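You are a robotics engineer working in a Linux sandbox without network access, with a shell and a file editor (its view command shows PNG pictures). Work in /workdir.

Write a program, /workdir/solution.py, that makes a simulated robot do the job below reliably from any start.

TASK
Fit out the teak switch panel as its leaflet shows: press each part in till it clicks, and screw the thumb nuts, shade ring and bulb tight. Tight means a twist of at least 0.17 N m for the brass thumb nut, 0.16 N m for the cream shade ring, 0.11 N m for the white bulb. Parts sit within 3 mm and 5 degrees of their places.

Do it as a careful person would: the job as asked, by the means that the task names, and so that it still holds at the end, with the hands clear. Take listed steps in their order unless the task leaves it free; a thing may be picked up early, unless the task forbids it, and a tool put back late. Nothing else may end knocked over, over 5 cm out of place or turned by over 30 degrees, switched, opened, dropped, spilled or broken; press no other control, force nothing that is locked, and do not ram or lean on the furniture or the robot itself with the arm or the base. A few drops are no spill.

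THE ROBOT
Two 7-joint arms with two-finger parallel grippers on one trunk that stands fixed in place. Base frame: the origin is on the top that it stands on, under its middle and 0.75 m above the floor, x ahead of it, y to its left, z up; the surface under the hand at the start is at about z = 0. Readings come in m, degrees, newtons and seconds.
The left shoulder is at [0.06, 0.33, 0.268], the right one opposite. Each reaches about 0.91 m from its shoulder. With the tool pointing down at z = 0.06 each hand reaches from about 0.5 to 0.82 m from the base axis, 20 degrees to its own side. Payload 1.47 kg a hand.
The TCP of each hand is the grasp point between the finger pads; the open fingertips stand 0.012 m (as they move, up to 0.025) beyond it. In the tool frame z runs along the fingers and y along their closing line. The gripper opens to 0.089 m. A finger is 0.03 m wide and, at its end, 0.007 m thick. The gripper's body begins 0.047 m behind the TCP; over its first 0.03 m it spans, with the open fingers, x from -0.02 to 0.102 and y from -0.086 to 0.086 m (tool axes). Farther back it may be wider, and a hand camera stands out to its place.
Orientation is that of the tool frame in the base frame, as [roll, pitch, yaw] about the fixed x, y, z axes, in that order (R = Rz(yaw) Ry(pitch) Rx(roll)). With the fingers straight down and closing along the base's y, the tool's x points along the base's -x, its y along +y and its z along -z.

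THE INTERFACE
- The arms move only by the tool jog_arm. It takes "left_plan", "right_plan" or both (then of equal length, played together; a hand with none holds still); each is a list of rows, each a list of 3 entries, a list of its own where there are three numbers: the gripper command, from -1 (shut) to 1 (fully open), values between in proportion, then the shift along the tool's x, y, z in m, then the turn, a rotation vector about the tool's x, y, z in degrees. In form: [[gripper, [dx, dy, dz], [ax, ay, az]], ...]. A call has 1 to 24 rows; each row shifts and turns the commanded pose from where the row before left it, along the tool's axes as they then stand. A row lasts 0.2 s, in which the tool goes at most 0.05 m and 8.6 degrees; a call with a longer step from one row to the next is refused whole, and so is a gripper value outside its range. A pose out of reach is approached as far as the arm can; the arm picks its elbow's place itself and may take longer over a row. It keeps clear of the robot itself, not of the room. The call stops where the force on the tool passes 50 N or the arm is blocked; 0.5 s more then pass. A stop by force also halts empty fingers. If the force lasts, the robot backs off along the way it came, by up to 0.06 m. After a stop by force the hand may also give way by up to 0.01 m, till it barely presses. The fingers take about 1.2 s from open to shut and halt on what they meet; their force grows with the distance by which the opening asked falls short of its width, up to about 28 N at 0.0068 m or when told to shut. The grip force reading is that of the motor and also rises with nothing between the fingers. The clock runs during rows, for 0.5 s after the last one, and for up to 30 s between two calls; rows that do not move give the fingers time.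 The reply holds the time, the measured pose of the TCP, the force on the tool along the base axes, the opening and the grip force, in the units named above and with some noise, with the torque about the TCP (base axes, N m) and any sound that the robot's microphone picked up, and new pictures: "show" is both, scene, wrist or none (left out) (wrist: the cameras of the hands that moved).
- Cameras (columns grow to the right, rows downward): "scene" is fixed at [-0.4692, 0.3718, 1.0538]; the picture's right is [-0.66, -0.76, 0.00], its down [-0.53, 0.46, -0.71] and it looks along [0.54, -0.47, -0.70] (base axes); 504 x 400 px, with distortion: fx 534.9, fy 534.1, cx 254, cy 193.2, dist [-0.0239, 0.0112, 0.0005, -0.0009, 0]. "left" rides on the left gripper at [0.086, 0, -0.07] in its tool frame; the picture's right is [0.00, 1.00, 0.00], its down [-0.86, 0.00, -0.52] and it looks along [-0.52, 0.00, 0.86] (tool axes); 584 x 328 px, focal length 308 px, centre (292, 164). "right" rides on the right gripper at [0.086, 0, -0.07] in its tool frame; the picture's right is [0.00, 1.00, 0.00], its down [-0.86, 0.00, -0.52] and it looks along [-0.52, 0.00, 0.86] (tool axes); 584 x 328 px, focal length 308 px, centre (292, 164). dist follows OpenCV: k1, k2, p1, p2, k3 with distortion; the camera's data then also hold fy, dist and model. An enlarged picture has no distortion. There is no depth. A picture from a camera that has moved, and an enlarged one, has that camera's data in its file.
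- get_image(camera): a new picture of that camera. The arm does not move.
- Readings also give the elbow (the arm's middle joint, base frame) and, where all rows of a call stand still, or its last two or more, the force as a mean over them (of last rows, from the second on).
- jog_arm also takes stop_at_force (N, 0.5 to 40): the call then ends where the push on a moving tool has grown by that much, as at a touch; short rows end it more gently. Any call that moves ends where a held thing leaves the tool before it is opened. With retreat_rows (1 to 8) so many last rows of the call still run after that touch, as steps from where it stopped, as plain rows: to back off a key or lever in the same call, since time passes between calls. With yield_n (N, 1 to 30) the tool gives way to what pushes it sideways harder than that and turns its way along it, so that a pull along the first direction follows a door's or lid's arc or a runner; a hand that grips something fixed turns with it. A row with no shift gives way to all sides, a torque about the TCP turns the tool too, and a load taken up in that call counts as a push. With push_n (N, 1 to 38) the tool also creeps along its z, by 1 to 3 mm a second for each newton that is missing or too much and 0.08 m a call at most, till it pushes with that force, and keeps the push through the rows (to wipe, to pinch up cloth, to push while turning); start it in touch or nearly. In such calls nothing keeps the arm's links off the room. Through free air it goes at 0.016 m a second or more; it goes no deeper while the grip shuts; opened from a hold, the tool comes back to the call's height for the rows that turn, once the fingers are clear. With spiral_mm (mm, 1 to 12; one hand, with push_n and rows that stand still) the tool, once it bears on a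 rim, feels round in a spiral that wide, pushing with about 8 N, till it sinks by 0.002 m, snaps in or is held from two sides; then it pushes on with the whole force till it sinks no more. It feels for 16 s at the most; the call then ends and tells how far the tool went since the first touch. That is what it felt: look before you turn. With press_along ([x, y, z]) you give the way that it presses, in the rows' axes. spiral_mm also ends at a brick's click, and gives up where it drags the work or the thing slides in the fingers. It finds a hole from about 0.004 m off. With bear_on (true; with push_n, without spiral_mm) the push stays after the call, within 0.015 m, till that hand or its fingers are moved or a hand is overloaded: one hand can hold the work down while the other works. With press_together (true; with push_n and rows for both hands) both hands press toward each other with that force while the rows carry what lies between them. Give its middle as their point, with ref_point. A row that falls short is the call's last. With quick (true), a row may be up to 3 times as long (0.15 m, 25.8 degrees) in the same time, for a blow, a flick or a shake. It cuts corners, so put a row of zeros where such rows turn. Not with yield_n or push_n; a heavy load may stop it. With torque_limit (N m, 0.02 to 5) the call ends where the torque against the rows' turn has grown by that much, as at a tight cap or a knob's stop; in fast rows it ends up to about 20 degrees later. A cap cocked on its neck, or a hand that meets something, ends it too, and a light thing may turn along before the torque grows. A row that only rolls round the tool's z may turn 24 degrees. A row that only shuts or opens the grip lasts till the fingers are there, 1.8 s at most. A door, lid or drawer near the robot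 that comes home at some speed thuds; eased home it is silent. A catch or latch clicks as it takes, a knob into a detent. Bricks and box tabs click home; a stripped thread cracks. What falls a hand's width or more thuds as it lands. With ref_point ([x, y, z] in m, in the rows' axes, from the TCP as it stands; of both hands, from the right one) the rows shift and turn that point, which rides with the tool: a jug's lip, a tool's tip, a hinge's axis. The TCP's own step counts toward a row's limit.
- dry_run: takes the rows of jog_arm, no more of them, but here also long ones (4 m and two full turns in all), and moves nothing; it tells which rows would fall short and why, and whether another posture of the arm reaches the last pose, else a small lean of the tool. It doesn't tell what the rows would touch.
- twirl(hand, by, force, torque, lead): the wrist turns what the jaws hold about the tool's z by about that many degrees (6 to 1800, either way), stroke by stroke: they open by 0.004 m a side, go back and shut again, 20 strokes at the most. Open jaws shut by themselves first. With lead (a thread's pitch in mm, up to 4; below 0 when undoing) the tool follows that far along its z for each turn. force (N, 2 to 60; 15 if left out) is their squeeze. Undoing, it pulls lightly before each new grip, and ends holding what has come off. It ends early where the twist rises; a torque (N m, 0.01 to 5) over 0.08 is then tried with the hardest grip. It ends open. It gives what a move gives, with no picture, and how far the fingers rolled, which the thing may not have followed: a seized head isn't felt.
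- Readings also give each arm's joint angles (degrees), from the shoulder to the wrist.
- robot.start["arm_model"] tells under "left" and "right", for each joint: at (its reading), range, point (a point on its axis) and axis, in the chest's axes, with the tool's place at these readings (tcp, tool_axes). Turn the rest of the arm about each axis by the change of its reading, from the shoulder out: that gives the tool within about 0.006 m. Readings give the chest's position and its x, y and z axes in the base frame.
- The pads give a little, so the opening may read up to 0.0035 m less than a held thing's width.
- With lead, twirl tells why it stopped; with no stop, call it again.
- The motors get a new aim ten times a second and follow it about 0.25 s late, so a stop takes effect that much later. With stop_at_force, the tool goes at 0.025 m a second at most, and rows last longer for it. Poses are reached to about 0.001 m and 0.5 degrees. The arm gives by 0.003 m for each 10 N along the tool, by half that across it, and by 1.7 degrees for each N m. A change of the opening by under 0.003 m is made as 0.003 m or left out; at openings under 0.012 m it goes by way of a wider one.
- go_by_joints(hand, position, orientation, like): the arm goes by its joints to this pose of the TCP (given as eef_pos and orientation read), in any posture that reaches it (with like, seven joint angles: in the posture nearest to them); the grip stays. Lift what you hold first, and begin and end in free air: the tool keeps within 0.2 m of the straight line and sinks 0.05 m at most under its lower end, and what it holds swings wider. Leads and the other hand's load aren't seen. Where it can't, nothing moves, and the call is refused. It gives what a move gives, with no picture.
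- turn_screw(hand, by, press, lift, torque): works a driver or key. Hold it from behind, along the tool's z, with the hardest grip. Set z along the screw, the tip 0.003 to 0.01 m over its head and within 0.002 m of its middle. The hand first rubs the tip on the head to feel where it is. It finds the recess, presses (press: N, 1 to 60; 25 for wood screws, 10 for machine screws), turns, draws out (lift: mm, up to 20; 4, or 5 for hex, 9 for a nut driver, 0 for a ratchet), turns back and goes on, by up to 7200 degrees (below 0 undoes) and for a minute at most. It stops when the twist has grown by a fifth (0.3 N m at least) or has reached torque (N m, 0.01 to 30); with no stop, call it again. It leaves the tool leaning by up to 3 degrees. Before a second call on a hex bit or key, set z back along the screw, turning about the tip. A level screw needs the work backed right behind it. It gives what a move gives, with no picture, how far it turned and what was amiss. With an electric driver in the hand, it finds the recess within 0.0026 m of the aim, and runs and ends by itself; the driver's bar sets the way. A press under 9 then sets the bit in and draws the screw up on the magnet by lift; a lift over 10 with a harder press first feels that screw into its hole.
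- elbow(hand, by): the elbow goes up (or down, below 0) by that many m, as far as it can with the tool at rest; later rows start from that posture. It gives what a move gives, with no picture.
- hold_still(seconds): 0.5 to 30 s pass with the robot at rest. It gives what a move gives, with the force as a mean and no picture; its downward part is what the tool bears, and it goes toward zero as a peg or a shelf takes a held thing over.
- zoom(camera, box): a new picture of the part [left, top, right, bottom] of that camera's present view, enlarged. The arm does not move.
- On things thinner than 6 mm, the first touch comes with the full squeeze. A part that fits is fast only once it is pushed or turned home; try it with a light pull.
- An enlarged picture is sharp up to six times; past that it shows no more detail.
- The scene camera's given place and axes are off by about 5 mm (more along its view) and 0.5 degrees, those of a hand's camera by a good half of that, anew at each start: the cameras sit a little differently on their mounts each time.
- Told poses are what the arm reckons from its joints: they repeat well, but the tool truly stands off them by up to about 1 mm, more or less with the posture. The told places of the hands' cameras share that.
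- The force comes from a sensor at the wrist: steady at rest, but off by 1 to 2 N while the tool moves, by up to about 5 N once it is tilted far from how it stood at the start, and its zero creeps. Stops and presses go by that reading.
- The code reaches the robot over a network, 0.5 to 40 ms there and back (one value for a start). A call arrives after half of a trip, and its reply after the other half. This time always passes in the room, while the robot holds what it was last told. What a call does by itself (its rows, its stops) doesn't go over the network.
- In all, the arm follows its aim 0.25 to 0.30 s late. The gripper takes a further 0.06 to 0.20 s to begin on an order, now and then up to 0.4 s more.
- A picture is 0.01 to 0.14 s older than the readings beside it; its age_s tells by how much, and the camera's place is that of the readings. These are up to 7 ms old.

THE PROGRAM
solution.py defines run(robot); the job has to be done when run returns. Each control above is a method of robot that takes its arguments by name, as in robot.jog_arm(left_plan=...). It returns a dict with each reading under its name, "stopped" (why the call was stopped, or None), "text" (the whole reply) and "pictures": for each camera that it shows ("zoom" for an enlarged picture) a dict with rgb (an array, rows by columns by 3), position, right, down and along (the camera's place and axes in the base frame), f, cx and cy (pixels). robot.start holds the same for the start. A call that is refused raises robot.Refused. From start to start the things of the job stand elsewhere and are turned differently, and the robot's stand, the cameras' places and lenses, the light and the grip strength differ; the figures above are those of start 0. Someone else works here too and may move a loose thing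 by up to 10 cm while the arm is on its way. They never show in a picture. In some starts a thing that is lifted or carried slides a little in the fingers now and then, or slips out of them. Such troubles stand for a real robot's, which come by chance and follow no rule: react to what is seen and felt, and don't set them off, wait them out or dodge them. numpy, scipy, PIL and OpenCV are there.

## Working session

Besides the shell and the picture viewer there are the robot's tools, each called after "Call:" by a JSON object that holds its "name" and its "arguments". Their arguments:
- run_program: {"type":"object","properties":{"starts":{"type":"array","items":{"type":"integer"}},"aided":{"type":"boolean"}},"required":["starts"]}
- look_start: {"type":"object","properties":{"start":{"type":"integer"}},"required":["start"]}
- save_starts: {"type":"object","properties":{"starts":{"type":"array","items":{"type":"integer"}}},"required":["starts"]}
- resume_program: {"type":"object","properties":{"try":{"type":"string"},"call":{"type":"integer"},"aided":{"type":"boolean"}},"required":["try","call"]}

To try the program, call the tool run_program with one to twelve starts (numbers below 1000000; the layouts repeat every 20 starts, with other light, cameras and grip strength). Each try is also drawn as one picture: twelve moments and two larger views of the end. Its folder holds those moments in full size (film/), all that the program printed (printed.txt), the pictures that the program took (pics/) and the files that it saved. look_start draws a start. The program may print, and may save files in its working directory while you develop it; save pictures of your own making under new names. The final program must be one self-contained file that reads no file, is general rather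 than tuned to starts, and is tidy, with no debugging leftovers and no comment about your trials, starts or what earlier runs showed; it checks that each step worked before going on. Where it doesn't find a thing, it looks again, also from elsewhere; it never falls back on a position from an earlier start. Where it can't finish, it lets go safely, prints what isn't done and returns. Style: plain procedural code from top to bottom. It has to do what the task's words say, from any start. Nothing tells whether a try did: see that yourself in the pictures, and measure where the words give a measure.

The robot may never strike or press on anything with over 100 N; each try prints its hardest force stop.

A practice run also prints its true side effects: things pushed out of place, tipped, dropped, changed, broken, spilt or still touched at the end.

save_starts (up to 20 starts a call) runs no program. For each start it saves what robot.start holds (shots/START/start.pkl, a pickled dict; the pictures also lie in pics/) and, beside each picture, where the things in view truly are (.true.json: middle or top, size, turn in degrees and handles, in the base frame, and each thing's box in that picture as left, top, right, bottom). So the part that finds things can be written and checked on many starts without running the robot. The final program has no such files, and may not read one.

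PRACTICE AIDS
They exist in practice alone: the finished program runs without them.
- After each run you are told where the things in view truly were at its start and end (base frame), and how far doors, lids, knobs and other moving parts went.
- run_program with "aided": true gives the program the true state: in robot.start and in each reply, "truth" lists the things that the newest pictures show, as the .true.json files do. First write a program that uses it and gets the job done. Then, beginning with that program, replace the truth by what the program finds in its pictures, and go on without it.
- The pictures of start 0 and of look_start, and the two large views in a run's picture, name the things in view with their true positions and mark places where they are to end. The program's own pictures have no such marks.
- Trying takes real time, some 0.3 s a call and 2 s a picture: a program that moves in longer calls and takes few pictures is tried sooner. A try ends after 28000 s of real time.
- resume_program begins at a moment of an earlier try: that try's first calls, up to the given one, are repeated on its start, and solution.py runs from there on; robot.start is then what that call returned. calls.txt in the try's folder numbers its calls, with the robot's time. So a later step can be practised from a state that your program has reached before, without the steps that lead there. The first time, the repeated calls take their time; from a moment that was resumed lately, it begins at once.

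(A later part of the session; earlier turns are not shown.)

```bash
cd /workdir/dev; cat j0.py x5.py mk.sh
```

```text
from l0 import *

# ---------------------------------------------------------------- taking and leaving parts


def rise(hand, height):
    """Goes straight up, or back along the fingers where the arm can't."""
    start = state["aim"][hand]
    goals = [raised(start, height), start @ shift(z=-height)]
    return jog(hand, [next((goal for goal in goals if in_reach(hand, [goal])), goals[0])])


def still_held():
    held = state["held"]
    return abs(finger_gap(held["hand"]) - held["width"] + 0.001) < 0.005


def pick_up(thing, plan):
    """Goes to a part, makes sure that it still lies there, grips it and lifts it."""
    hand, name = plan["hand"], thing["kind"]
    use(hand)
    state["grip"][hand] = grip_command(plan["opening"])
    travel(hand, pick_pose(thing["pose"], plan) @ shift(z=-BACK))
    if abs(finger_gap(hand) - plan["opening"]) > 0.003:
        hold(hand)
    view = snap(hand)
    others = [other for other in state["things"] if other is not thing and other["kind"] != "clutter"]
    seen = rated(name, thing["pose"], [view], [covered(view, others, 1)], (7, 5, 4, 3, 2, 1.5))
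    moved, turned_by = np.linalg.norm(middle_of(seen) - middle_of(thing)), apart(seen["pose"], thing["pose"])[1]
    log("HOVER", name, f"sure {seen['sure']:.2f} share {seen['share']:.2f}", (middle_of(seen) - middle_of(thing)) * 1000, round(turned_by, 1))  # DEV
    if seen["sure"] < 0.2 or moved > 0.007 or (turned_by > 10 and KINDS[name]["turns"]):
        raise Setback(f"the {name} isn't as it was")
    thing["pose"] = seen["pose"]
    tool, later = pick_pose(thing["pose"], plan), plan["goal"] @ plan["hold"]
    state["aim"][hand] = view["tool"]
    if not in_reach(hand, [tool] + route(hand, tool, later, 0.18, (0.24, 0.42))):
        raise Setback("the arm can't do this grasp")
    if not jog(hand, [tool @ shift(z=-0.032)], rest=0):
        raise Setback("the arm was stopped over a part")
    if not jog(hand, [tool], rest=0, stop_at_force=5):
        if apart(tool, tool_pose(hand))[0] > 0.003:
            jog(hand, [state["aim"][hand] @ shift(z=-0.05)])
            raise Setback(f"the fingers met something at the {name}")
        jog(hand, [raised(state["aim"][hand], 0.001)], rest=0)
    set_fingers(hand, 0)
    if abs(finger_gap(hand) - plan["width"] + 0.001) > 0.005:
        set_fingers(hand, max(plan["opening"], finger_gap(hand) + 0.006))
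        rise(hand, 0.06)
        raise Setback(f"the fingers didn't get the {name}")
    forget([thing])
    state["held"] = {"thing": thing, "hand": hand, "hold": plan["hold"], "width": plan["width"]}
    if not rise(hand, 0.05) or not still_held():
        raise Setback(f"the {name} didn't come up")


def let_go(pose):
    """Opens the fingers a little, leaves the part at this pose and draws back."""
    held = state["held"]
    set_fingers(held["hand"], held["width"] + 0.008)
    held["thing"].update(pose=pose, guesses=[held["thing"]])
    state["things"].append(held["thing"])
    state["held"] = None
    rise(held["hand"], 0.06)


def sight_held():
    """A view of the held part, after which its place between the fingers and the tool's own pose are known."""
    hand = state["held"]["hand"]
    view = snap(hand)
    if not still_held() or fit_held(view) < 0.2:
        raise Setback("the part isn't seen between the fingers")
    state["aim"][hand] = view["tool"]
    return view


def room_for(goal):
    """Whether the held part can be left at this pose, as it now sits in the fingers."""
    held = state["held"]
    tool, points = goal @ held["hold"], gripper_points(held["width"] + 0.008, held["width"])
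    return np.isfinite(crowding(held["hand"], raised(tool, 0.0015), points, surroundings()))


def set_down(goal):
    held = state["held"]
    hand = held["hand"]
    travel(hand, raised(goal @ held["hold"], 0.035))
    sight_held()
    if not room_for(goal):
        raise Setback("the part has slid too far to be set down there")
    tool = goal @ held["hold"]
    if not jog(hand, [raised(tool, 0.035), raised(tool, 0.012)], rest=0):
        raise Setback("the arm was stopped over the table")
    jog(hand, [raised(tool, -0.004)], pace=0.002, rest=0, stop_at_force=3)
    if tool_pose(hand)[2, 3] > tool[2, 3] + 0.006:
        raise Setback("something lies where the part was to go")
    let_go(goal)


def put_aside():
    """Sets the held part down wherever there is room; if there is none, lowers it till it rests and lets go."""
    held = state["held"]
    thing = dict(held["thing"], pose=tool_pose(held["hand"]) @ inverse(held["hold"]))
    plans = [dict(held, goal=shift(*spot) @ turn("z", angle) @ landing, cost=cost + (slant(landing @ held["hold"]) / 30) ** 2)
             for spot, cost in free_spots(thing, middle_of(thing)) for landing in resting_poses(thing["kind"])
             for angle in range(0, 360, 30) if slant(landing @ held["hold"]) < 62]
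    for plan in itertools.islice(cheapest_first(plans, *placing(surroundings())), 0, 40, 8):
        try:
            return set_down(plan["goal"])
        except Setback:
            hold(held["hand"], 4)
            if not still_held():
                return note_loss()
            rise(held["hand"], 0.03)
    jog(held["hand"], [raised(tool_pose(held["hand"]), 0.005 - tool_pose(held["hand"])[2, 3])], pace=0.005, stop_at_force=3)
    let_go(tool_pose(held["hand"]) @ inverse(held["hold"]))


def note_loss():
    """Remembers that the held part fell, and about where to look for it."""
    held = state["held"]
    place = tool_pose(held["hand"])[:2, 3]
    held["thing"].update(pose=shift(*place) @ RESTS[held["thing"]["kind"]][0][0], guesses=[held["thing"]], sure=0.9)
    state["things"].append(held["thing"])
    state["held"] = None
    state["decks"] = ["rack", "cover strip", "board"]


def recover():
    """After a setback: leaves the hand empty and in free air."""
    hand = state["busy"]
    if state["held"]:
        hold(hand, 6)
        if not still_held():
            note_loss()
    if tool_pose(hand)[2, 3] < 0.13:
        rise(hand, 0.04)
    if state["held"]:
        put_aside()


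def fingertip_pose(top, without):
    """A hand and a pose for pressing with shut fingertips on this point."""
    obstacles = surroundings(without)
    options = [{"hand": hand, "cost": (tilt / 15) ** 2 + 2 * (hand != state["busy"]),
                "tool": shift(*top) @ turn("z", bearing) @ turn("y", tilt) @ turn("x", 180) @ shift(z=-tip_reach(0))}
               for hand in state["calibrated"] for bearing in range(0, 360, 30) for tilt in (0, -10, 10, -20, 20)]
    best = next(cheapest_first(options, lambda option: strain_at(option["hand"], option["tool"]),
                               lambda option: crowding(option["hand"], raised(option["tool"], 0.004), gripper_points(0, 0),
                                                       obstacles)), None)
    if not best:
        raise Setback("no fingertip gets there")
    return best["hand"], best["tool"]


def touch_top(thing):
    """Sets shut fingertips on the top of a thing. Returns the hand, and the pose at which it should have touched."""
    top = carried(thing["pose"], thing["shape"]["points"])[:, 2].max()
    hand, tool = fingertip_pose(np.r_[middle_of(thing)[:2], top], thing)
    use(hand)
    set_fingers(hand, 0)
    travel(hand, raised(tool, 0.035))
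    jog(hand, [raised(tool, -0.004)], pace=0.004, rest=0, stop_at_force=4)
    return hand, tool


def downward(hand):
    """Straight down, in the tool's axes."""
    return (-tool_pose(hand)[2, :3]).tolist()


def drag_clear(thing):
    """Draws a thing away from what hems it in, with the fingertips pressed on its top."""
    others = [other for other in state["things"] if other is not thing and gap_between(thing, other) < 0.05]
    steps = [turn("z", angle)[:3, 0] * length for angle in range(0, 360, 30) for length in (0.012, 0.02, 0.028)]
    step = min(steps, key=lambda step: sum(np.exp(-gap_between(dict(thing, pose=shift(*step) @ thing["pose"]), other) / 0.01)
                                           * (3 if other["kind"] == "stand" else 1) for other in others))
    log("DRAG", thing["kind"], step)  # DEV
    hand, _ = touch_top(thing)
    hold(hand, 3, push_n=6, press_along=downward(hand))
    jog(hand, [shift(*step) @ state["aim"][hand]], pace=0.003, push_n=6, press_along=downward(hand))
    state["aim"][hand] = tool_pose(hand)
    rise(hand, 0.04)
    thing["pose"] = shift(*step) @ thing["pose"]


# ---------------------------------------------------------------- fitting parts to the board


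def find_board_again():
    board = the("board")
    before = board["pose"]
    view = view_of(middle_of(board), 0.33)
    fits = []
    for pose in guesses_at("board", view, view["centre"], 130):
        if apart(pose, before)[1] < 60:
            move_board(pose)
            fits.append((fit_board(view, (4, 3, 2, 1.5, 1, 1)), board["pose"]))
    share, pose = max(fits, key=lambda fit: fit[0], default=(0, before))
    move_board(pose if share > 0.3 else before)
    if share <= 0.3:
        raise Setback("the board isn't to be seen")


def line_up(seat):
    """Brings the held part just over its seat, by what the hand's camera shows of both. Returns the tool's pose home."""
    held = state["held"]
    hand, entry = held["hand"], KINDS[held["thing"]["kind"]]["entry"] * MM
    for look in range(6):
        if tool_pose(hand)[2, 3] > 0.3 or look == 0:
            travel(hand, raised(the("board")["pose"] @ seat @ held["hold"], entry + 0.03))
        view = sight_held()
        if fit_board(view, (8, 6, 5, 4, 3, 2, 1.5, 1)) <= 0.3:
            find_board_again()
            travel(hand, raised(the("board")["pose"] @ seat @ held["hold"], entry + 0.03))
            continue
        home = the("board")["pose"] @ seat @ held["hold"]
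        if not room_for(the("board")["pose"] @ seat):
            raise Setback("the part has slid too far for its seat")
        over = raised(home, entry + 0.007)
        distance, angle = apart(over, view["tool"])
        log("LINE", (over[:3, 3] - view["tool"][:3, 3]) * 1000, round(angle, 2))  # DEV
        if distance < 0.002 and angle < 1.5:
            return home
        level = raised(over, max(0, view["tool"][2, 3] - over[2, 3]))
        if not in_reach(hand, [level, home]) or not jog(hand, [level, over], pace=0.012):
            raise Setback("the arm can't get to the seat")
    raise Setback("the part can't be lined up")


def above(hand, home):
    return tool_pose(hand)[2, 3] - home[2, 3]


def lower(home, rim, push):
    """Lowers the held part till it bears; on the rim, it feels round for the way in. Tells whether it is past the rim."""
    hand = state["held"]["hand"]
    jog(hand, [raised(home, above(hand, home)), raised(home, -0.002)], pace=0.003, rest=0, stop_at_force=push / 2 + 1)
    hold(hand, 6, push_n=push, press_along=downward(hand))
    log("LOW", (tool_pose(hand)[:3, 3] - home[:3, 3]) * 1000)  # DEV
    if above(hand, home) > rim:
        hold(hand, 10, push_n=push, spiral_mm=3, press_along=downward(hand))
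        log("SPIRAL", (tool_pose(hand)[:3, 3] - home[:3, 3]) * 1000)  # DEV
    return above(hand, home) <= rim


def height_seen(thing):
    """How far a part stands above its seat, as the busy hand's camera sees it; None if it isn't seen there."""
    view = snap(state["busy"])
    forget([thing])
    fit_board(view, (6, 4, 3, 2, 1.5, 1))
    thing["pose"] = the("board")["pose"] @ thing["seat"]
    fits = [fit_shape(thing["shape"], raised(thing["pose"], height * MM), [view], (0.3, 0.3, 3, 0, 0, 0), surroundings()[3:])
            for height in (0, 3, 6, 10)]
    state["things"].append(thing)
    pose, share, _ = max(fits, key=lambda fit: fit[1])
    log("SEEN", thing["kind"], [(round((f[0][2, 3] - thing["pose"][2, 3]) * 1000, 1), round(float(f[1]), 2)) for f in fits])  # DEV
    return pose[2, 3] - thing["pose"][2, 3] if share > 0.25 else None


def leave_seated(seat):
    thing = state["held"]["thing"]
    thing["seat"] = seat
    let_go(the("board")["pose"] @ seat)
    return thing


def press_in(seat, home):
    """Presses the held part into its seat till it clicks. Tells whether it went in; if not, it is still held."""
    hand, kind = state["held"]["hand"], KINDS[state["held"]["thing"]["kind"]]
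    clicks = state["clicks"]
    if not lower(home, kind["entry"] * MM - 0.004, 12) and state["clicks"] == clicks:
        return False
    for force in (22, 32):
        if state["clicks"] == clicks:
            hold(hand, 6, push_n=force, press_along=downward(hand))
    log("PRESSED", (tool_pose(hand)[:3, 3] - home[:3, 3]) * 1000, state["clicks"] - clicks)  # DEV
    thing = leave_seated(seat)
    height_seen(thing)  # DEV
    for force in (28, 38):
        if state["clicks"] == clicks:
            hand, tool = touch_top(thing)
            hold(hand, 8, push_n=force, press_along=downward(hand))
            log("TOP", above(hand, tool) * 1000, state["clicks"] - clicks)  # DEV
            rise(hand, 0.05)
    if state["clicks"] == clicks:
        del thing["seat"]
        raise Setback(f"the {thing['kind']} didn't click")
    return True


def lay_on(seat, home):
    """Lays the held strip over the modules and studs. Tells whether it went down; if not, it is still held."""
    if not lower(home, 0.003, 10):
        return False
    thing = leave_seated(seat)
    height = height_seen(thing)
    if height is None or height > 0.003:
        del thing["seat"]
        raise Setback("the strip doesn't lie flat")
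    return True


def screw_on(seat, home):
    """Screws the held part on till it is tight. Tells whether it found the thread; if not, it is still held."""
    hand, kind = state["held"]["hand"], KINDS[state["held"]["thing"]["kind"]]
    pitch, torque, squeeze, length = kind["thread"]
    if not lower(home, (length + 3) * MM, 6):
        return False
    tight = False
    for _ in range(3):
        if not tight:
            reply = call("twirl", hand=hand, by=1800, force=squeeze, torque=torque, lead=pitch)
            state["aim"][hand], state["grip"][hand] = tool_pose(hand), grip_command(finger_gap(hand))
            tight = "torque asked for" in (reply["stopped"] or "")
    log("SCREWED", (tool_pose(hand)[:3, 3] - home[:3, 3]) * 1000, tight)  # DEV
    thing = leave_seated(seat)
    height = height_seen(thing)
    if not tight or height is None or height > 0.003:
        del thing["seat"]
        raise Setback(f"the {thing['kind']} isn't tight on its seat")
    return True


def install(seat):
    held = state["held"]
    kind = KINDS[held["thing"]["kind"]]
    method = screw_on if "thread" in kind else lay_on if "deck" in kind else press_in
    for _ in range(3):
        if method(seat, line_up(seat)):
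            return
        rise(held["hand"], 0.025)
    raise Setback(f"the {held['thing']['kind']} doesn't go in")


# ---------------------------------------------------------------- the job


def promise(thing, name):
    """How likely a thing that was seen is a part of this kind."""
    alike = {KINDS[thing["kind"]]["colour"], KINDS[name]["colour"]}
    sure = max([guess["sure"] for guess in thing["guesses"] if guess["kind"] == name], default=0.1 * (len(alike) == 1))
    return sure * np.exp(-(np.linalg.norm(middle_of(thing) - middle_of(the("board"))) / 0.8) ** 4)


def locate_strip():
    strip = the("cover strip")
    views = [look_at(middle_of(strip), 0.3)] if strip else []
    for wider in (False, True):
        if strip and strip["sure"]:
            return strip
        forget([strip])
        strip = find_flat("cover strip", survey_views() if wider else views)
        state["things"] += [strip] if strip else []
    if not strip:
        raise Setback("the cover strip isn't to be seen")
    return strip


def locate(name):
    """A loose part of this kind, just seen from near. Where it isn't as last seen, the search grows wider."""
    if name == "cover strip":
        return locate_strip()
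    for search in range(2):
        if search:
            state["decks"] = ["rack", "cover strip", "board"]
            take_stock(survey_views(), work_zone())
        tried = []
        for _ in range(4):
            likely = [thing for thing in loose_parts() if promise(thing, name) > 0.05
                      and all(np.linalg.norm(middle_of(thing) - place) > 0.015 for place in tried)]
            if not likely:
                break
            tried.append(middle_of(max(likely, key=lambda thing: promise(thing, name))))
            look_at(tried[-1])
            there = [thing for thing in loose_parts() if np.linalg.norm(middle_of(thing) - tried[-1]) < 0.07]
            log("LOOK", name, tried[-1], [(t["kind"], round(float(t["sure"]), 2), round(float(t["pose"][2, 2]), 1), np.round((middle_of(t) - tried[-1]) * 1000).tolist(), [(g["kind"], round(float(g["sure"]), 2)) for g in t["guesses"] if g["kind"] != t["kind"]][:1]) for t in there])  # DEV
            found = [thing for thing in there if thing["kind"] == name and thing["sure"] > 0.33]
            if found:
                return max(found, key=lambda thing: thing["sure"] - 3 * np.linalg.norm(middle_of(thing) - tried[-1]))
            look_at(tried[-1], 0.36)
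    raise Setback(f"no {name} is to be seen")


def wanted_parts():
    """The loose things that are likeliest to be the parts still missing on the board; others are left alone."""
    wanted = []
    for name in PARTS:
        missing = sum(kind == name for step in STEPS for kind, _ in step)
        missing -= sum(thing["kind"] == name and "seat" in thing for thing in state["things"])
        wanted += sorted((thing for thing in loose_parts() if thing["kind"] == name),
                         key=lambda thing: -promise(thing, name))[:missing]
    return wanted


def untried(plans, thing, tried):
    """The first of these plans that isn't much like one that was tried before."""
    for plan in plans:
        tool = pick_pose(thing["pose"], plan)
        if not any(hand == plan["hand"] and apart(tool, other)[0] < 0.006 and apart(tool, other)[1] < 8
                   for hand, other in tried):
            tried.append((plan["hand"], tool))
            return plan
    return None


def move_away(thing, tried):
    """Takes a part that is in the way to a free spot."""
    look_at(middle_of(thing))
    thing = min(loose_parts(), key=lambda other: np.linalg.norm(middle_of(other) - middle_of(thing)), default=None)
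    if not any(thing is other for other in wanted_parts()):
        raise Setback("what was in the way isn't there now")
    plan = untried(ferry_plans(thing, None, free_spots(thing, middle_of(thing))), thing, tried)
    if not plan:
        return drag_clear(thing)
    log_plan("AWAY", thing, plan)  # DEV
    pick_up(thing, plan)
    set_down(plan["goal"])


def work_on(name, place, tried):
    """Makes the next move toward fitting a part: clears its way, shifts it to where it can be held well, or fits it.
    Tells whether it is now fitted."""
    thing = locate(name)
    board = the("board")["pose"]
    seat = board @ shift(*np.array(place) * MM)
    others = [other for other in wanted_parts() if other is not thing]
    hindering = [other for other in others if gap_between(other, dict(thing, pose=raised(seat, 0.015))) < 0.002
                 or (name == "cover strip" and gap_between(other, thing) < 0.003)]
    if hindering:
        move_away(hindering[0], tried)
        return False
    plan = untried(direct_plans(thing, seat), thing, tried)
    if not plan:
        blocked = untried(direct_plans(thing, seat, others), thing, list(tried))
        spots = free_spots(thing, seat[:3, 3]) if name in PARTS else []
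        plan = spots and untried(ferry_plans(thing, seat, spots), thing, tried)
        blocked = blocked or (spots and not plan and untried(ferry_plans(thing, seat, spots, others), thing, list(tried)))
        if not plan and blocked:
            points = np.vstack(gripper_points(blocked["opening"], blocked["width"]))
            points = np.vstack([carried(tool, points) for tool in (pick_pose(thing["pose"], blocked), blocked["goal"] @ blocked["hold"])])
            move_away(min(others, key=lambda other: clearance(points, [(other["shape"], other["pose"])], 0.1)), tried)
            return False
        plan = plan or (spots and thing["pose"][2, 2] < -0.5 and untried(ferry_plans(thing, None, spots), thing, tried))
    if not plan:
        drag_clear(thing)
        return False
    log_plan("PLAN", thing, plan)  # DEV
    pick_up(thing, plan)
    if plan["seating"]:
        install(inverse(board) @ plan["goal"])
    else:
        set_down(plan["goal"])
    return plan["seating"]


def fit_part(name, place):
    """Fits one part, beginning afresh after each setback. Tells whether it sits."""
    tried = []
    for _ in range(9):
        try:
            if work_on(name, place, tried):
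                return True
        except (Setback, state["robot"].Refused) as trouble:
            print(f"{name}: {trouble}")
            log("SETBACK", name, trouble)  # DEV
            recover()
    return False


def run(robot):
    state.update(robot=robot, reading=robot.start)
    for hand in HANDS:
        state["aim"][hand], state["grip"][hand] = tool_pose(hand), 1.0
        state["mount"][hand] = state["told mount"][hand] = inverse(tool_pose(hand)) @ told_camera(robot.start["pictures"][hand])
    undone = [part for step in STEPS for part in step]
    try:
        survey()
        log_things()  # DEV
        for step in STEPS:
            for part in step:
                log("=====", part, round(state["reading"]["clock"]), round(time.process_time()))  # DEV
                if fit_part(*part):
                    undone.remove(part)
            if any(part in undone for part in step):
                break
    except (Setback, robot.Refused) as trouble:
        print("Stopped:", trouble)
    finally:  # DEV
        dump()  # DEV
    for hand in HANDS:
        try:
            park(hand)
        except (Setback, robot.Refused):
            rise(hand, 0.1)
    print("Not done: " + ", ".join(name for name, _ in undone) if undone else "All parts are fitted.")
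import pickle,time
np.set_printoptions(precision=3,suppress=True,linewidth=200,legacy='1.25')
LOG=open('log.txt','w')
def log(*a): print(*a,file=LOG,flush=True)
def trace(control,a):
    r=state['reading']
    h=a.get('hand') or ('left' if 'left_plan' in a else 'right')
    extra=[l[:330] for l in r['text'].split('\n') if not l.startswith(('left_','right_','chest','clock','stops so')) and 'joints allow' not in l and 'force on the tool changed' not in l]
    f=lambda v,n=1:' '.join(f'{x:.{n}f}' for x in v)
    opt={k:v for k,v in a.items() if k not in('hand','left_plan','right_plan','position','orientation','like','press_along')}
    log(f"  t{r['clock']:.0f}",control[:3],h[0],f(np.array(r[h+'_eef_pos'])*1000),'|',f(r[h+'_orientation']),'F',f(r[h+'_wrist_force']),'T',f(r[h+'_wrist_torque'],2),'g',r[h+'_finger_gap'],r[h+'_grasp_force'],'q',f(r[h+'_joint angles'],0),opt or '','STOP' if r['stopped'] else '',extra or '')
SHOTS=[]
def brief(t): return {k:(v if k!='shape' else v['points'] if t['kind'] not in KINDS else None) for k,v in t.items() if k!='guesses'}
def keep_shot(picture,view):
    held=state['held']
    SHOTS.append(dict({k:v for k,v in picture.items() if k!='rgb'},hand=view['hand'],tool=view['tool'],gap=finger_gap(view['hand']),mount=dict(state['mount']),tint=dict(state['table tint']),decks=list(state['decks']),
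        things=[brief(t) for t in state['things']],held=held and dict(held,thing=brief(held['thing'])),clock=state['reading']['clock']))
    log('SHOT',len(SHOTS)-1)
    if len(SHOTS)%10==0: dump()
def dump(): pickle.dump((SHOTS,{k:state.get(k) for k in('bare','top','calibrated','told mount')}),open('shots.pkl','wb'))
def log_plan(tag,th,p): log(tag,th['kind'],p['hand'],f"seat {p['seating']} c{p['cost']:.1f} w{p['width']*1000:.0f} o{p['opening']*1000:.0f} s{slant(pick_pose(th['pose'],p)):.0f}/{slant(p['goal']@p['hold']):.0f} a{p['askew']}",middle_of(th),p['goal'][:3,3])
def log_things():
    for t in state['things']: log('THING',t['kind'],middle_of(t),round(t['pose'][2,2],1),round(t.get('sure',0),2),(t['shape']['high']-t['shape']['low']) if t['kind'] not in KINDS else '')
#!/bin/bash
cd /workdir/dev
cat g1.py r0.py k1.py p0.py c0.py v0.py d0.py l0.py j0.py x5.py $@ | grep -v '^from [a-z][0-9] import' | grep -v DEVONLY > ../solution.py
python3 -m py_compile ../solution.py; python3 -m pyflakes ../solution.py 2>/dev/null | head
```

```bash
cd /workdir/dev; cat l0.py v0.py
```

```text
from d0 import *

# ---------------------------------------------------------------- looking round

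PICTURE = [0, 0, 584, 328]
STRAIGHT_DOWN = -31
SURVEY = {"left": (0.04, 0.27, 0.50), "right": (-0.17, -0.40, -0.62, -0.84)}


def snap(hand):
    """A view from a hand's camera. It is taken as an enlargement, which has no distortion."""
    picture = state["robot"].zoom(camera=hand, box=PICTURE)["pictures"]["zoom"]
    view = make_view(picture, hand, told_camera(picture) @ inverse(state["told mount"][hand]), finger_gap(hand))
    keep_shot(picture, view)  # DEV
    return view


def aimed(hand, place, distance, bearing, tilt):
    """The tool's pose at which the hand's camera looks at a place from that far."""
    tool = turn("z", bearing) @ turn("y", tilt) @ turn("x", 180)
    return shift(*(place - carried(tool @ state["mount"][hand], [0, 0, distance]))) @ tool


def look_poses(place, distance, hands):
    """Poses from which a hand has a free view down on a place, best first."""
    obstacles = surroundings()
    patch = place + np.vstack([circle(35, 0)[::4], [[0, 0, 0]]])
    tall = [(shape, pose) for shape, pose in obstacles if shape["high"][2] > 0.2]

    def hindrance(option):
        if clearance(carried(option["tool"], np.vstack(gripper_points(WIDEST, WIDEST))), obstacles, 0.02) < 0.015:
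            return np.inf
        eye = (option["tool"] @ state["mount"][option["hand"]])[:3, 3]
        hidden = np.any([hidden_by(shape, pose, eye, patch, 0) for shape, pose in tall], 0)
        return 8 * hidden.mean() + crowding(option["hand"], option["tool"], gripper_points(WIDEST, WIDEST), obstacles)

    options = []
    for hand, bearing, tilt, more in itertools.product(hands, range(0, 360, 20), (STRAIGHT_DOWN, -16, 0), (0, 0.05)):
        tool = aimed(hand, place, distance + more, bearing, tilt)
        options.append({"hand": hand, "tool": tool, "cost": ((tilt - STRAIGHT_DOWN) / 20) ** 2 + 30 * more
                        + 1.2 * (hand != state["busy"]) + apart(tool, state["aim"][hand])[1] / 300})
    return cheapest_first(options, lambda option: strain_at(option["hand"], option["tool"]), hindrance)


def view_from(hand, tool, lowest=0.0):
    """Takes a hand to a pose and gives its view from there; None if it can't get there."""
    if not state["held"]:
        state["grip"][hand] = 1.0
    try:
        use(hand)
        travel(hand, tool, lowest)
    except Setback as trouble:
        log("NO VIEW", trouble)  # DEV
        return None
    if not state["held"] and finger_gap(hand) < WIDEST - 0.003:
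        set_fingers(hand, WIDEST)
    return snap(hand)


def view_of(place, distance):
    hands = [state["held"]["hand"]] if state["held"] else HANDS
    for option in itertools.islice(look_poses(place, distance, hands), 0, 12, 2):
        view = view_from(option["hand"], option["tool"])
        if view:
            return view
    raise Setback("no hand can look there")


def survey_views():
    """Views straight down on all of the table."""
    views = []
    for hand, stops in SURVEY.items():
        for y in stops:
            views.append(view_from(hand, aimed(hand, np.array([0.31, y, 0]), 0.4, -90, STRAIGHT_DOWN), 0.23))
    return [view for view in views if view]


def fit_mount(hand, views):
    """Finds how a hand's camera really sits, from views of the board from several sides. Tells whether they agree."""
    board, told = the("board"), state["told mount"][hand]
    posed = free_pose(BOARD, board["pose"], (8, 8, 0, 0, 0, 1.5))

    def mount(amounts):
        return told @ step_pose(amounts[:6] * np.repeat([0.003, np.radians(0.3)], 3))

    def arrange(amounts):
        return [view["camera"] @ inverse(view["tool"] @ mount(amounts)) @ posed(amounts[6:]) for view in views]

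    amounts, share, _ = fit_edges([(BOARD, view, view["robot"]) for view in views], arrange, 9,
                                  (9, 8, 7, 6, 5, 4, 3, 2, 1.5, 1.5, 1, 1))
    log("MOUNT", hand, len(views), amounts.round(2), round(share, 2))  # DEV
    if share < 0.35:
        return False
    state["mount"][hand], board["pose"] = mount(amounts), posed(amounts[6:])
    return True


def calibrate(hand, overviews):
    """Looks at the board from several sides, so that this hand's camera can guide parts into it."""
    board = the("board")["pose"]
    along = np.clip(carried(inverse(board), SHOULDER[hand])[0], -0.09, 0.09)
    tools = []
    for option in look_poses(carried(board, [along, 0, BOARD_TOP * MM]), 0.21, [hand]):
        if option["cost"] > 7 or len(tools) == 4:
            break
        if all(apart(option["tool"], other)[1] > 65 for other in tools):
            tools.append(option["tool"])
    if len(tools) < 3:
        return
    views = [view_from(hand, tool, 0.18) for tool in sorted(tools, key=lambda tool: polar(hand, tool)[3])]
    views = [view for view in views if view]
    if len(views) >= 3 and fit_mount(hand, views + [view for view in overviews if view["hand"] == hand]):
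        state["calibrated"].append(hand)
        for view in overviews:
            view["camera"] = view["tool"] @ state["mount"][view["hand"]]


def explained(views):
    """The table's cells that known things hide in any of the views."""
    return np.any([from_above(view, sum(silhouette(view, *item) for item in surroundings())) for view in views], 0)


def take_stock(views, zone):
    """Replaces what is known of the loose things in a zone of the table by what these views show."""
    def inside(thing):
        return zone[footprint(thing)].mean() > 0.5 if footprint(thing).any() else False

    bare = seen_as("table", views)
    forget([thing for thing in loose_parts() if inside(thing)])
    doubtful = [thing for thing in state["things"] if thing["kind"] == "clutter" and inside(thing)]
    forget(doubtful)
    find_parts(views, zone)
    clear = bare | grown(explained(views), 2)
    state["things"] += [thing for thing in doubtful if clear[footprint(thing)].mean() < 0.6]
    state["bare"] |= bare


def mark_clutter(views):
    """Adds what is neither table nor a known thing as a thing to keep clear of; a wide one may also be tall."""
    seen = np.any([from_above(view, view["open"]) for view in views], 0)
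    unknown = seen & state["top"] & ~state["bare"] & ~grown(explained(views), 3)
    for places in patches(grown(grown(unknown, -1), 1), 0.00012):
        height = 0.16 if len(places) * CELL ** 2 > 0.002 else 0.03
        state["things"].append(clutter(np.vstack([places, places + height * UP]), "clutter"))


def survey():
    """Finds the table's edge, the stands, the board and all that lies about, and calibrates the cameras."""
    views = survey_views()
    if not views:
        raise Setback("the table can't be looked at")
    state["bare"] = seen_as("table", views)
    state["top"] = table_top(state["bare"])
    stands = find_stands(seen_as("white", views) & ~state["bare"] & state["top"])
    board = find_flat("board", views)
    if not board:
        raise Setback("the board isn't to be seen")
    state["things"] = [dict(board, seat=np.eye(4))] + stands
    for hand in HANDS[::-1]:
        calibrate(hand, views)
    if not state["calibrated"]:
        raise Setback("no camera could be calibrated")
    state["things"] += [thing for thing in (find_flat("rack", views), find_flat("cover strip", views)) if thing]
    take_stock(views, work_zone())
    mark_clutter(views)


def work_zone():
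    return state["top"] & (np.abs(CELLS[..., 1] - the("board")["pose"][1, 3]) < 0.66)


def look_at(place, distance=0.22):
    """Takes a fresh look at what lies round a place. Returns the view."""
    view = view_of(place, distance)
    for thing in state["things"]:
        if thing["kind"] in ("rack", "cover strip") and "seat" not in thing and shows(view, thing, 20):
            seen = rated(thing["kind"], thing["pose"], [view], [~view["open"]], (6, 4, 3, 2, 1.5, 1))
            thing.update(seen if seen["sure"] > 0.3 else {"sure": 0.0})
    take_stock([view], near_cells(place, 0.42 * distance) & grown(from_above(view, view["open"]), -3) & state["top"]
               | near_cells(place, 0.04))
    return view


def fit_board(view, reaches):
    """Follows the board, with what sits on it, to where a view shows it. Returns the share of their edges seen."""
    fixed = [thing for thing in state["things"] if "seat" in thing]
    posed = free_pose(BOARD, fixed[0]["pose"], (5, 5, 0, 0, 0, 1))
    hiding = view["robot"] + [(thing["shape"], thing["pose"]) for thing in fixed + loose_parts()]
    if state["held"]:
        hiding.append((dict(state["held"]["thing"]["shape"], halo=MM), view["tool"] @ inverse(state["held"]["hold"])))
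    amounts, share, _ = fit_edges([(thing["shape"], view, hiding) for thing in fixed],
                                  lambda amounts: [posed(amounts) @ thing["seat"] for thing in fixed], 3, reaches)
    log("BOARD", (amounts * [5, 5, 1]).round(2), round(share, 2))  # DEV
    if share > 0.3:
        move_board(posed(amounts))
    return share


def move_board(pose):
    for thing in state["things"]:
        if "seat" in thing:
            thing["pose"] = pose @ thing["seat"]


def fit_held(view):
    """Finds how the held part really sits between the fingers. Returns the share of its edges seen."""
    held = state["held"]
    shape, pose = held["thing"]["shape"], view["tool"] @ inverse(held["hold"])
    spread = (3, 0.7, 1.5, 4 if held["thing"]["kind"] == "bulb" else 0, 4, 0)
    fits = []
    for along, deeper, pitch in [(0, 0, 0), *itertools.product((0, -5, 5), (0, 5), (0, -12, 12, -24, 24))]:
        slid = view["tool"] @ shift(along * MM, 0, deeper * MM + 0.01) @ turn("y", pitch) @ shift(z=-0.01)
        fits.append(fit_shape(shape, slid @ inverse(held["hold"]), [view], spread, axes=view["tool"],
                              reaches=(6, 5, 4, 3, 2, 1.5, 1, 1)))
        if fits[0][1] > 0.5:
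            break
    best, share, _ = max(fits, key=lambda fit: fit[1] - 2 * apart(fit[0], pose)[0] - apart(fit[0], pose)[1] / 500)
    step = pose_step(inverse(view["tool"]) @ best @ shift(*shape["middle"]) @ inverse(inverse(view["tool"]) @ pose @ shift(*shape["middle"])))  # DEV
    log("HELD", held["thing"]["kind"], (carried(inverse(view["tool"]) @ best, shape["middle"]) - carried(inverse(held["hold"]), shape["middle"])).round(5) * 1000, np.degrees(step[3:]).round(1), round(share, 2), len(fits))  # DEV
    held["hold"] = inverse(best) @ view["tool"]
    return share
from c0 import *

# ---------------------------------------------------------------- pictures


def told_camera(picture):
    camera = shift(*picture["position"])
    axes = np.stack([picture["right"], picture["down"], picture["along"]], 1)
    camera[:3, :3] = Rotation.from_matrix(axes).as_matrix()
    return camera


def pixels_of(view, points):
    local = carried(inverse(view["camera"]), points)
    return view["centre"] + view["f"] * local[..., :2] / np.maximum(local[..., 2:], 1e-3)


def places_of(view, pixels, height):
    """Where the rays through these pixels meet the level plane at that height."""
    rays = (np.asarray(pixels) - view["centre"]) / view["f"] @ view["camera"][:3, :2].T + view["camera"][:3, 2]
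    eye = view["camera"][:3, 3]
    return eye + rays * (height - eye[2]) / np.minimum(rays[..., 2:], -0.01)


def in_picture(view, pixels, margin=3):
    return np.all((pixels > margin) & (pixels < np.array(view["tones"].shape[1::-1]) - 1 - margin), -1)


def silhouette(view, shape, pose):
    mask = np.zeros(view["tones"].shape[:2], np.uint8)
    for body in shape["bodies"]:
        points = carried(pose, body["points"])
        points = points[carried(inverse(view["camera"]), points)[:, 2] > 0.01]
        if len(points) > 2:
            corners = np.clip(pixels_of(view, points), -4000, 4000) * 8
            cv2.fillConvexPoly(mask, cv2.convexHull(corners.astype(np.int32)), 1, shift=3)
    return mask


def grown(mask, pixels):
    size = 2 * int(abs(pixels)) + 1
    return (cv2.dilate if pixels > 0 else cv2.erode)(mask.astype(np.uint8), np.ones((size, size), np.uint8)) > 0


def make_view(picture, hand, tool, gap):
    """A picture with its camera, what of the robot stands in it, and its tints: how much lighter, warmer and greener
    than the table each pixel is."""
    rgb = picture["rgb"].astype(np.float32)
    state["mount"].setdefault(hand, inverse(tool) @ told_camera(picture))  # DEV
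    view = {"tones": cv2.GaussianBlur(np.sqrt(rgb + 4) * 16, (0, 0), 0.8), "hand": hand, "tool": tool,
            "camera": tool @ state["mount"][hand], "f": picture["f"],
            "centre": np.array([picture["cx"], picture["cy"]]) - 0.5, "robot": [(finger_shape(gap), tool)] + trunk()}
    view["rgb"] = picture["rgb"]  # DEV
    view["open"] = ~grown(sum(silhouette(view, *item) for item in view["robot"]), 2)
    mixes = np.array([[1 / 3, 1 / 3, 1 / 3], [1, 0, -1], [-0.5, 1, -0.5]], np.float32)
    tints = np.log(cv2.GaussianBlur(rgb, (0, 0), 0.8) + 6) @ mixes.T
    samples = tints[::3, ::3][view["open"][::3, ::3]]
    table = state["table tint"].get(hand, np.median(samples, 0))
    for _ in range(4):
        alike = np.sum(((samples - table) / [0.5, 0.14, 0.035]) ** 2, 1) < 1
        if alike.mean() > 0.08:
            table = np.median(samples[alike], 0)
    state["table tint"].setdefault(hand, table)
    view["tints"] = tints - table.astype(np.float32)
    view["tt"] = table  # DEV
    return view


# ---------------------------------------------------------------- fitting shapes to pictures


def hidden_by(shape, pose, eye, points, grow):
    """Which points have the shape, grown by so much, between them and the eye."""
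    back = inverse(pose)
    eye, points = carried(back, eye), carried(back, points)
    rays = points - eye
    reach = np.clip(rays @ (shape["middle"] - eye) / np.sum(rays * rays, 1), 0, 1)
    near = np.linalg.norm(eye + rays * reach[:, None] - shape["middle"], axis=1) < shape["radius"] + 0.004
    hidden = np.zeros(len(points), bool)
    for body in shape["bodies"] if near.any() else []:
        normals = body["planes"][:, :3]
        outside = normals @ eye + body["planes"][:, 3] - grow
        rate = rays[near] @ normals.T
        crossing = -outside / np.where(np.abs(rate) < 1e-12, 1e-12, rate)
        enters = np.where(rate < 0, crossing, 0).max(1)
        leaves = np.where(rate >= 0, crossing, 1).min(1)
        hidden[near] |= enters < np.minimum(leaves, 1)
    return hidden


def seen_edges(shape, pose, view, others=(), spacing=4.0):
    """Points along the shape's visible edges and the edges' directions, in the shape's own frame."""
    eye = view["camera"][:3, 3]
    start, end, left, right = shape["edges"].transpose(1, 0, 2)
    sight = carried(inverse(pose), eye) - (start + end) / 2
    distance = np.linalg.norm(sight, axis=1)
    faces_left, faces_right = np.sum(sight * left, 1) > 0, np.sum(sight * right, 1) > 0
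    shown = (faces_left != faces_right) | (shape["sharp"] & faces_left)
    start, run, sight, distance = start[shown], (end - start)[shown], sight[shown], distance[shown]
    length = np.linalg.norm(np.cross(run, sight), axis=1) * view["f"] / distance ** 2
    ends = np.cumsum(length)
    at = np.arange(spacing / 2, length.sum(), spacing)
    edge = np.searchsorted(ends, at)
    points = start[edge] + run[edge] * (1 - (ends[edge] - at) / length[edge])[:, None]
    world = carried(pose, points)
    keep = in_picture(view, pixels_of(view, world))
    for other, other_pose in [(shape, pose), *others]:
        if keep.any():
            keep[keep] = ~hidden_by(other, other_pose, eye, world[keep], other.get("halo", -0.15 * MM))
    return points[keep], (run / np.linalg.norm(run, axis=1)[:, None])[edge][keep]


def edge_pixels(view, pose, points, directions):
    """Where edge points lie in the picture, and the unit vectors across the edges there."""
    pixels = pixels_of(view, carried(pose, points))
    along = pixels_of(view, carried(pose, points + directions * 1e-4)) - pixels
    along /= np.linalg.norm(along, axis=1)[:, None] + 1e-12
    return pixels, np.stack([-along[:, 1], along[:, 0]], 1)


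def nearest_edges(view, pixels, across, reach):
    """For each point, how far across the nearest clear edge lies (px) and how clear it is (0 to 1)."""
    half = int(np.ceil(2 * reach)) + 3
    steps = np.arange(-half, half + 1.0)
    along = np.stack([across[:, 1], -across[:, 0]], 1)
    lines = pixels[:, None] + across[:, None] * steps[None, :, None]
    profile = sum(cv2.remap(view["tones"], (lines + along[:, None] * side).astype(np.float32), None,
                            cv2.INTER_LINEAR, borderMode=cv2.BORDER_REPLICATE) for side in (-1.5, 0, 1.5)) / 3
    slope = np.linalg.norm(profile[:, 2:] - profile[:, :-2], axis=2) / 2
    before, here, after = slope[:, :-2], slope[:, 1:-1], slope[:, 2:]
    offsets = steps[2:-2] + np.clip((before - after) / (2 * (before - 2 * here + after) - 1e-6), -0.5, 0.5)
    clear = np.where((here > before) & (here >= after), here ** 2 / (here ** 2 + 6.0 ** 2), 0)
    best = np.argmax(clear * np.exp(-0.5 * (offsets / reach) ** 2), 1)
    rows = np.arange(len(pixels))
    return offsets[rows, best], clear[rows, best]


def fit_edges(sights, arrange, count, reaches):
    """Finds the count amounts (1 is a likely size) for which arrange(amounts) lays all edges on those in the pictures.

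    A sight is a shape, a view and what may hide it; arrange gives for each its pose as seen from the view's camera.
    Returns the amounts, the share of the edges that the pictures show, and the number of edge points.
    """
    amounts = np.zeros(count)
    for number, reach in enumerate(reaches):
        poses = arrange(amounts)
        if number % 2 == 0:
            edges = [seen_edges(shape, pose, view, others) for (shape, view, others), pose in zip(sights, poses)]
        nudged = [arrange(amounts + 1e-3 * unit) for unit in np.eye(count)]
        rows = []
        for k, ((_, view, _), (points, directions)) in enumerate(zip(sights, edges)):
            if len(points) > 3:
                pixels, across = edge_pixels(view, poses[k], points, directions)
                rates = [np.sum((pixels_of(view, carried(moved[k], points)) - pixels) * across, 1) * 1e3 for moved in nudged]
                rows.append(np.stack([*nearest_edges(view, pixels, across, reach), *rates], 1))
        if not rows:
            return amounts, 0.0, 0
        rows = np.vstack(rows)
        offsets, clear, rates = rows[:, 0], rows[:, 1], rows[:, 2:]
        change = np.zeros(count)
        for _ in range(3):
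            weights = 0.5 * clear / (1 + ((offsets - rates @ change) / (0.6 * reach)) ** 2) ** 2 / reach ** 2
            change = np.linalg.solve(rates.T @ (rates * weights[:, None]) + np.eye(count),
                                     rates.T @ (weights * offsets) - amounts)
        amounts = amounts + change
    return amounts, np.mean(clear * np.exp(-0.5 * (offsets / 1.5) ** 2)), len(rows)


def free_pose(shape, pose, spread, axes=np.eye(4)):
    """A function from amounts to poses. spread is how far the pose may be off in three shifts (mm) and three turns
    (degrees), about the shape's middle and along the axes; there is an amount for each that isn't 0."""
    steps = np.diag(np.array(spread) * np.repeat([MM, np.pi / 180], 3))[np.array(spread) > 0]
    frame = shift(*carried(pose, shape["middle"]))
    frame[:3, :3] = axes[:3, :3]
    inside = inverse(frame) @ pose
    return lambda amounts: frame @ step_pose(amounts @ steps) @ inside


def fit_shape(shape, pose, views, spread, others=(), reaches=(4, 3, 2, 1.5, 1, 1), axes=np.eye(4)):
    """Moves a shape onto the edges in some views. Returns its pose, the share of its edges shown, and their number."""
    posed = free_pose(shape, pose, spread, axes)
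    amounts, share, number = fit_edges([(shape, view, [*view["robot"], *others]) for view in views],
                                       lambda amounts: [posed(amounts)] * len(views), np.count_nonzero(spread), reaches)
    return posed(amounts), share, number
```

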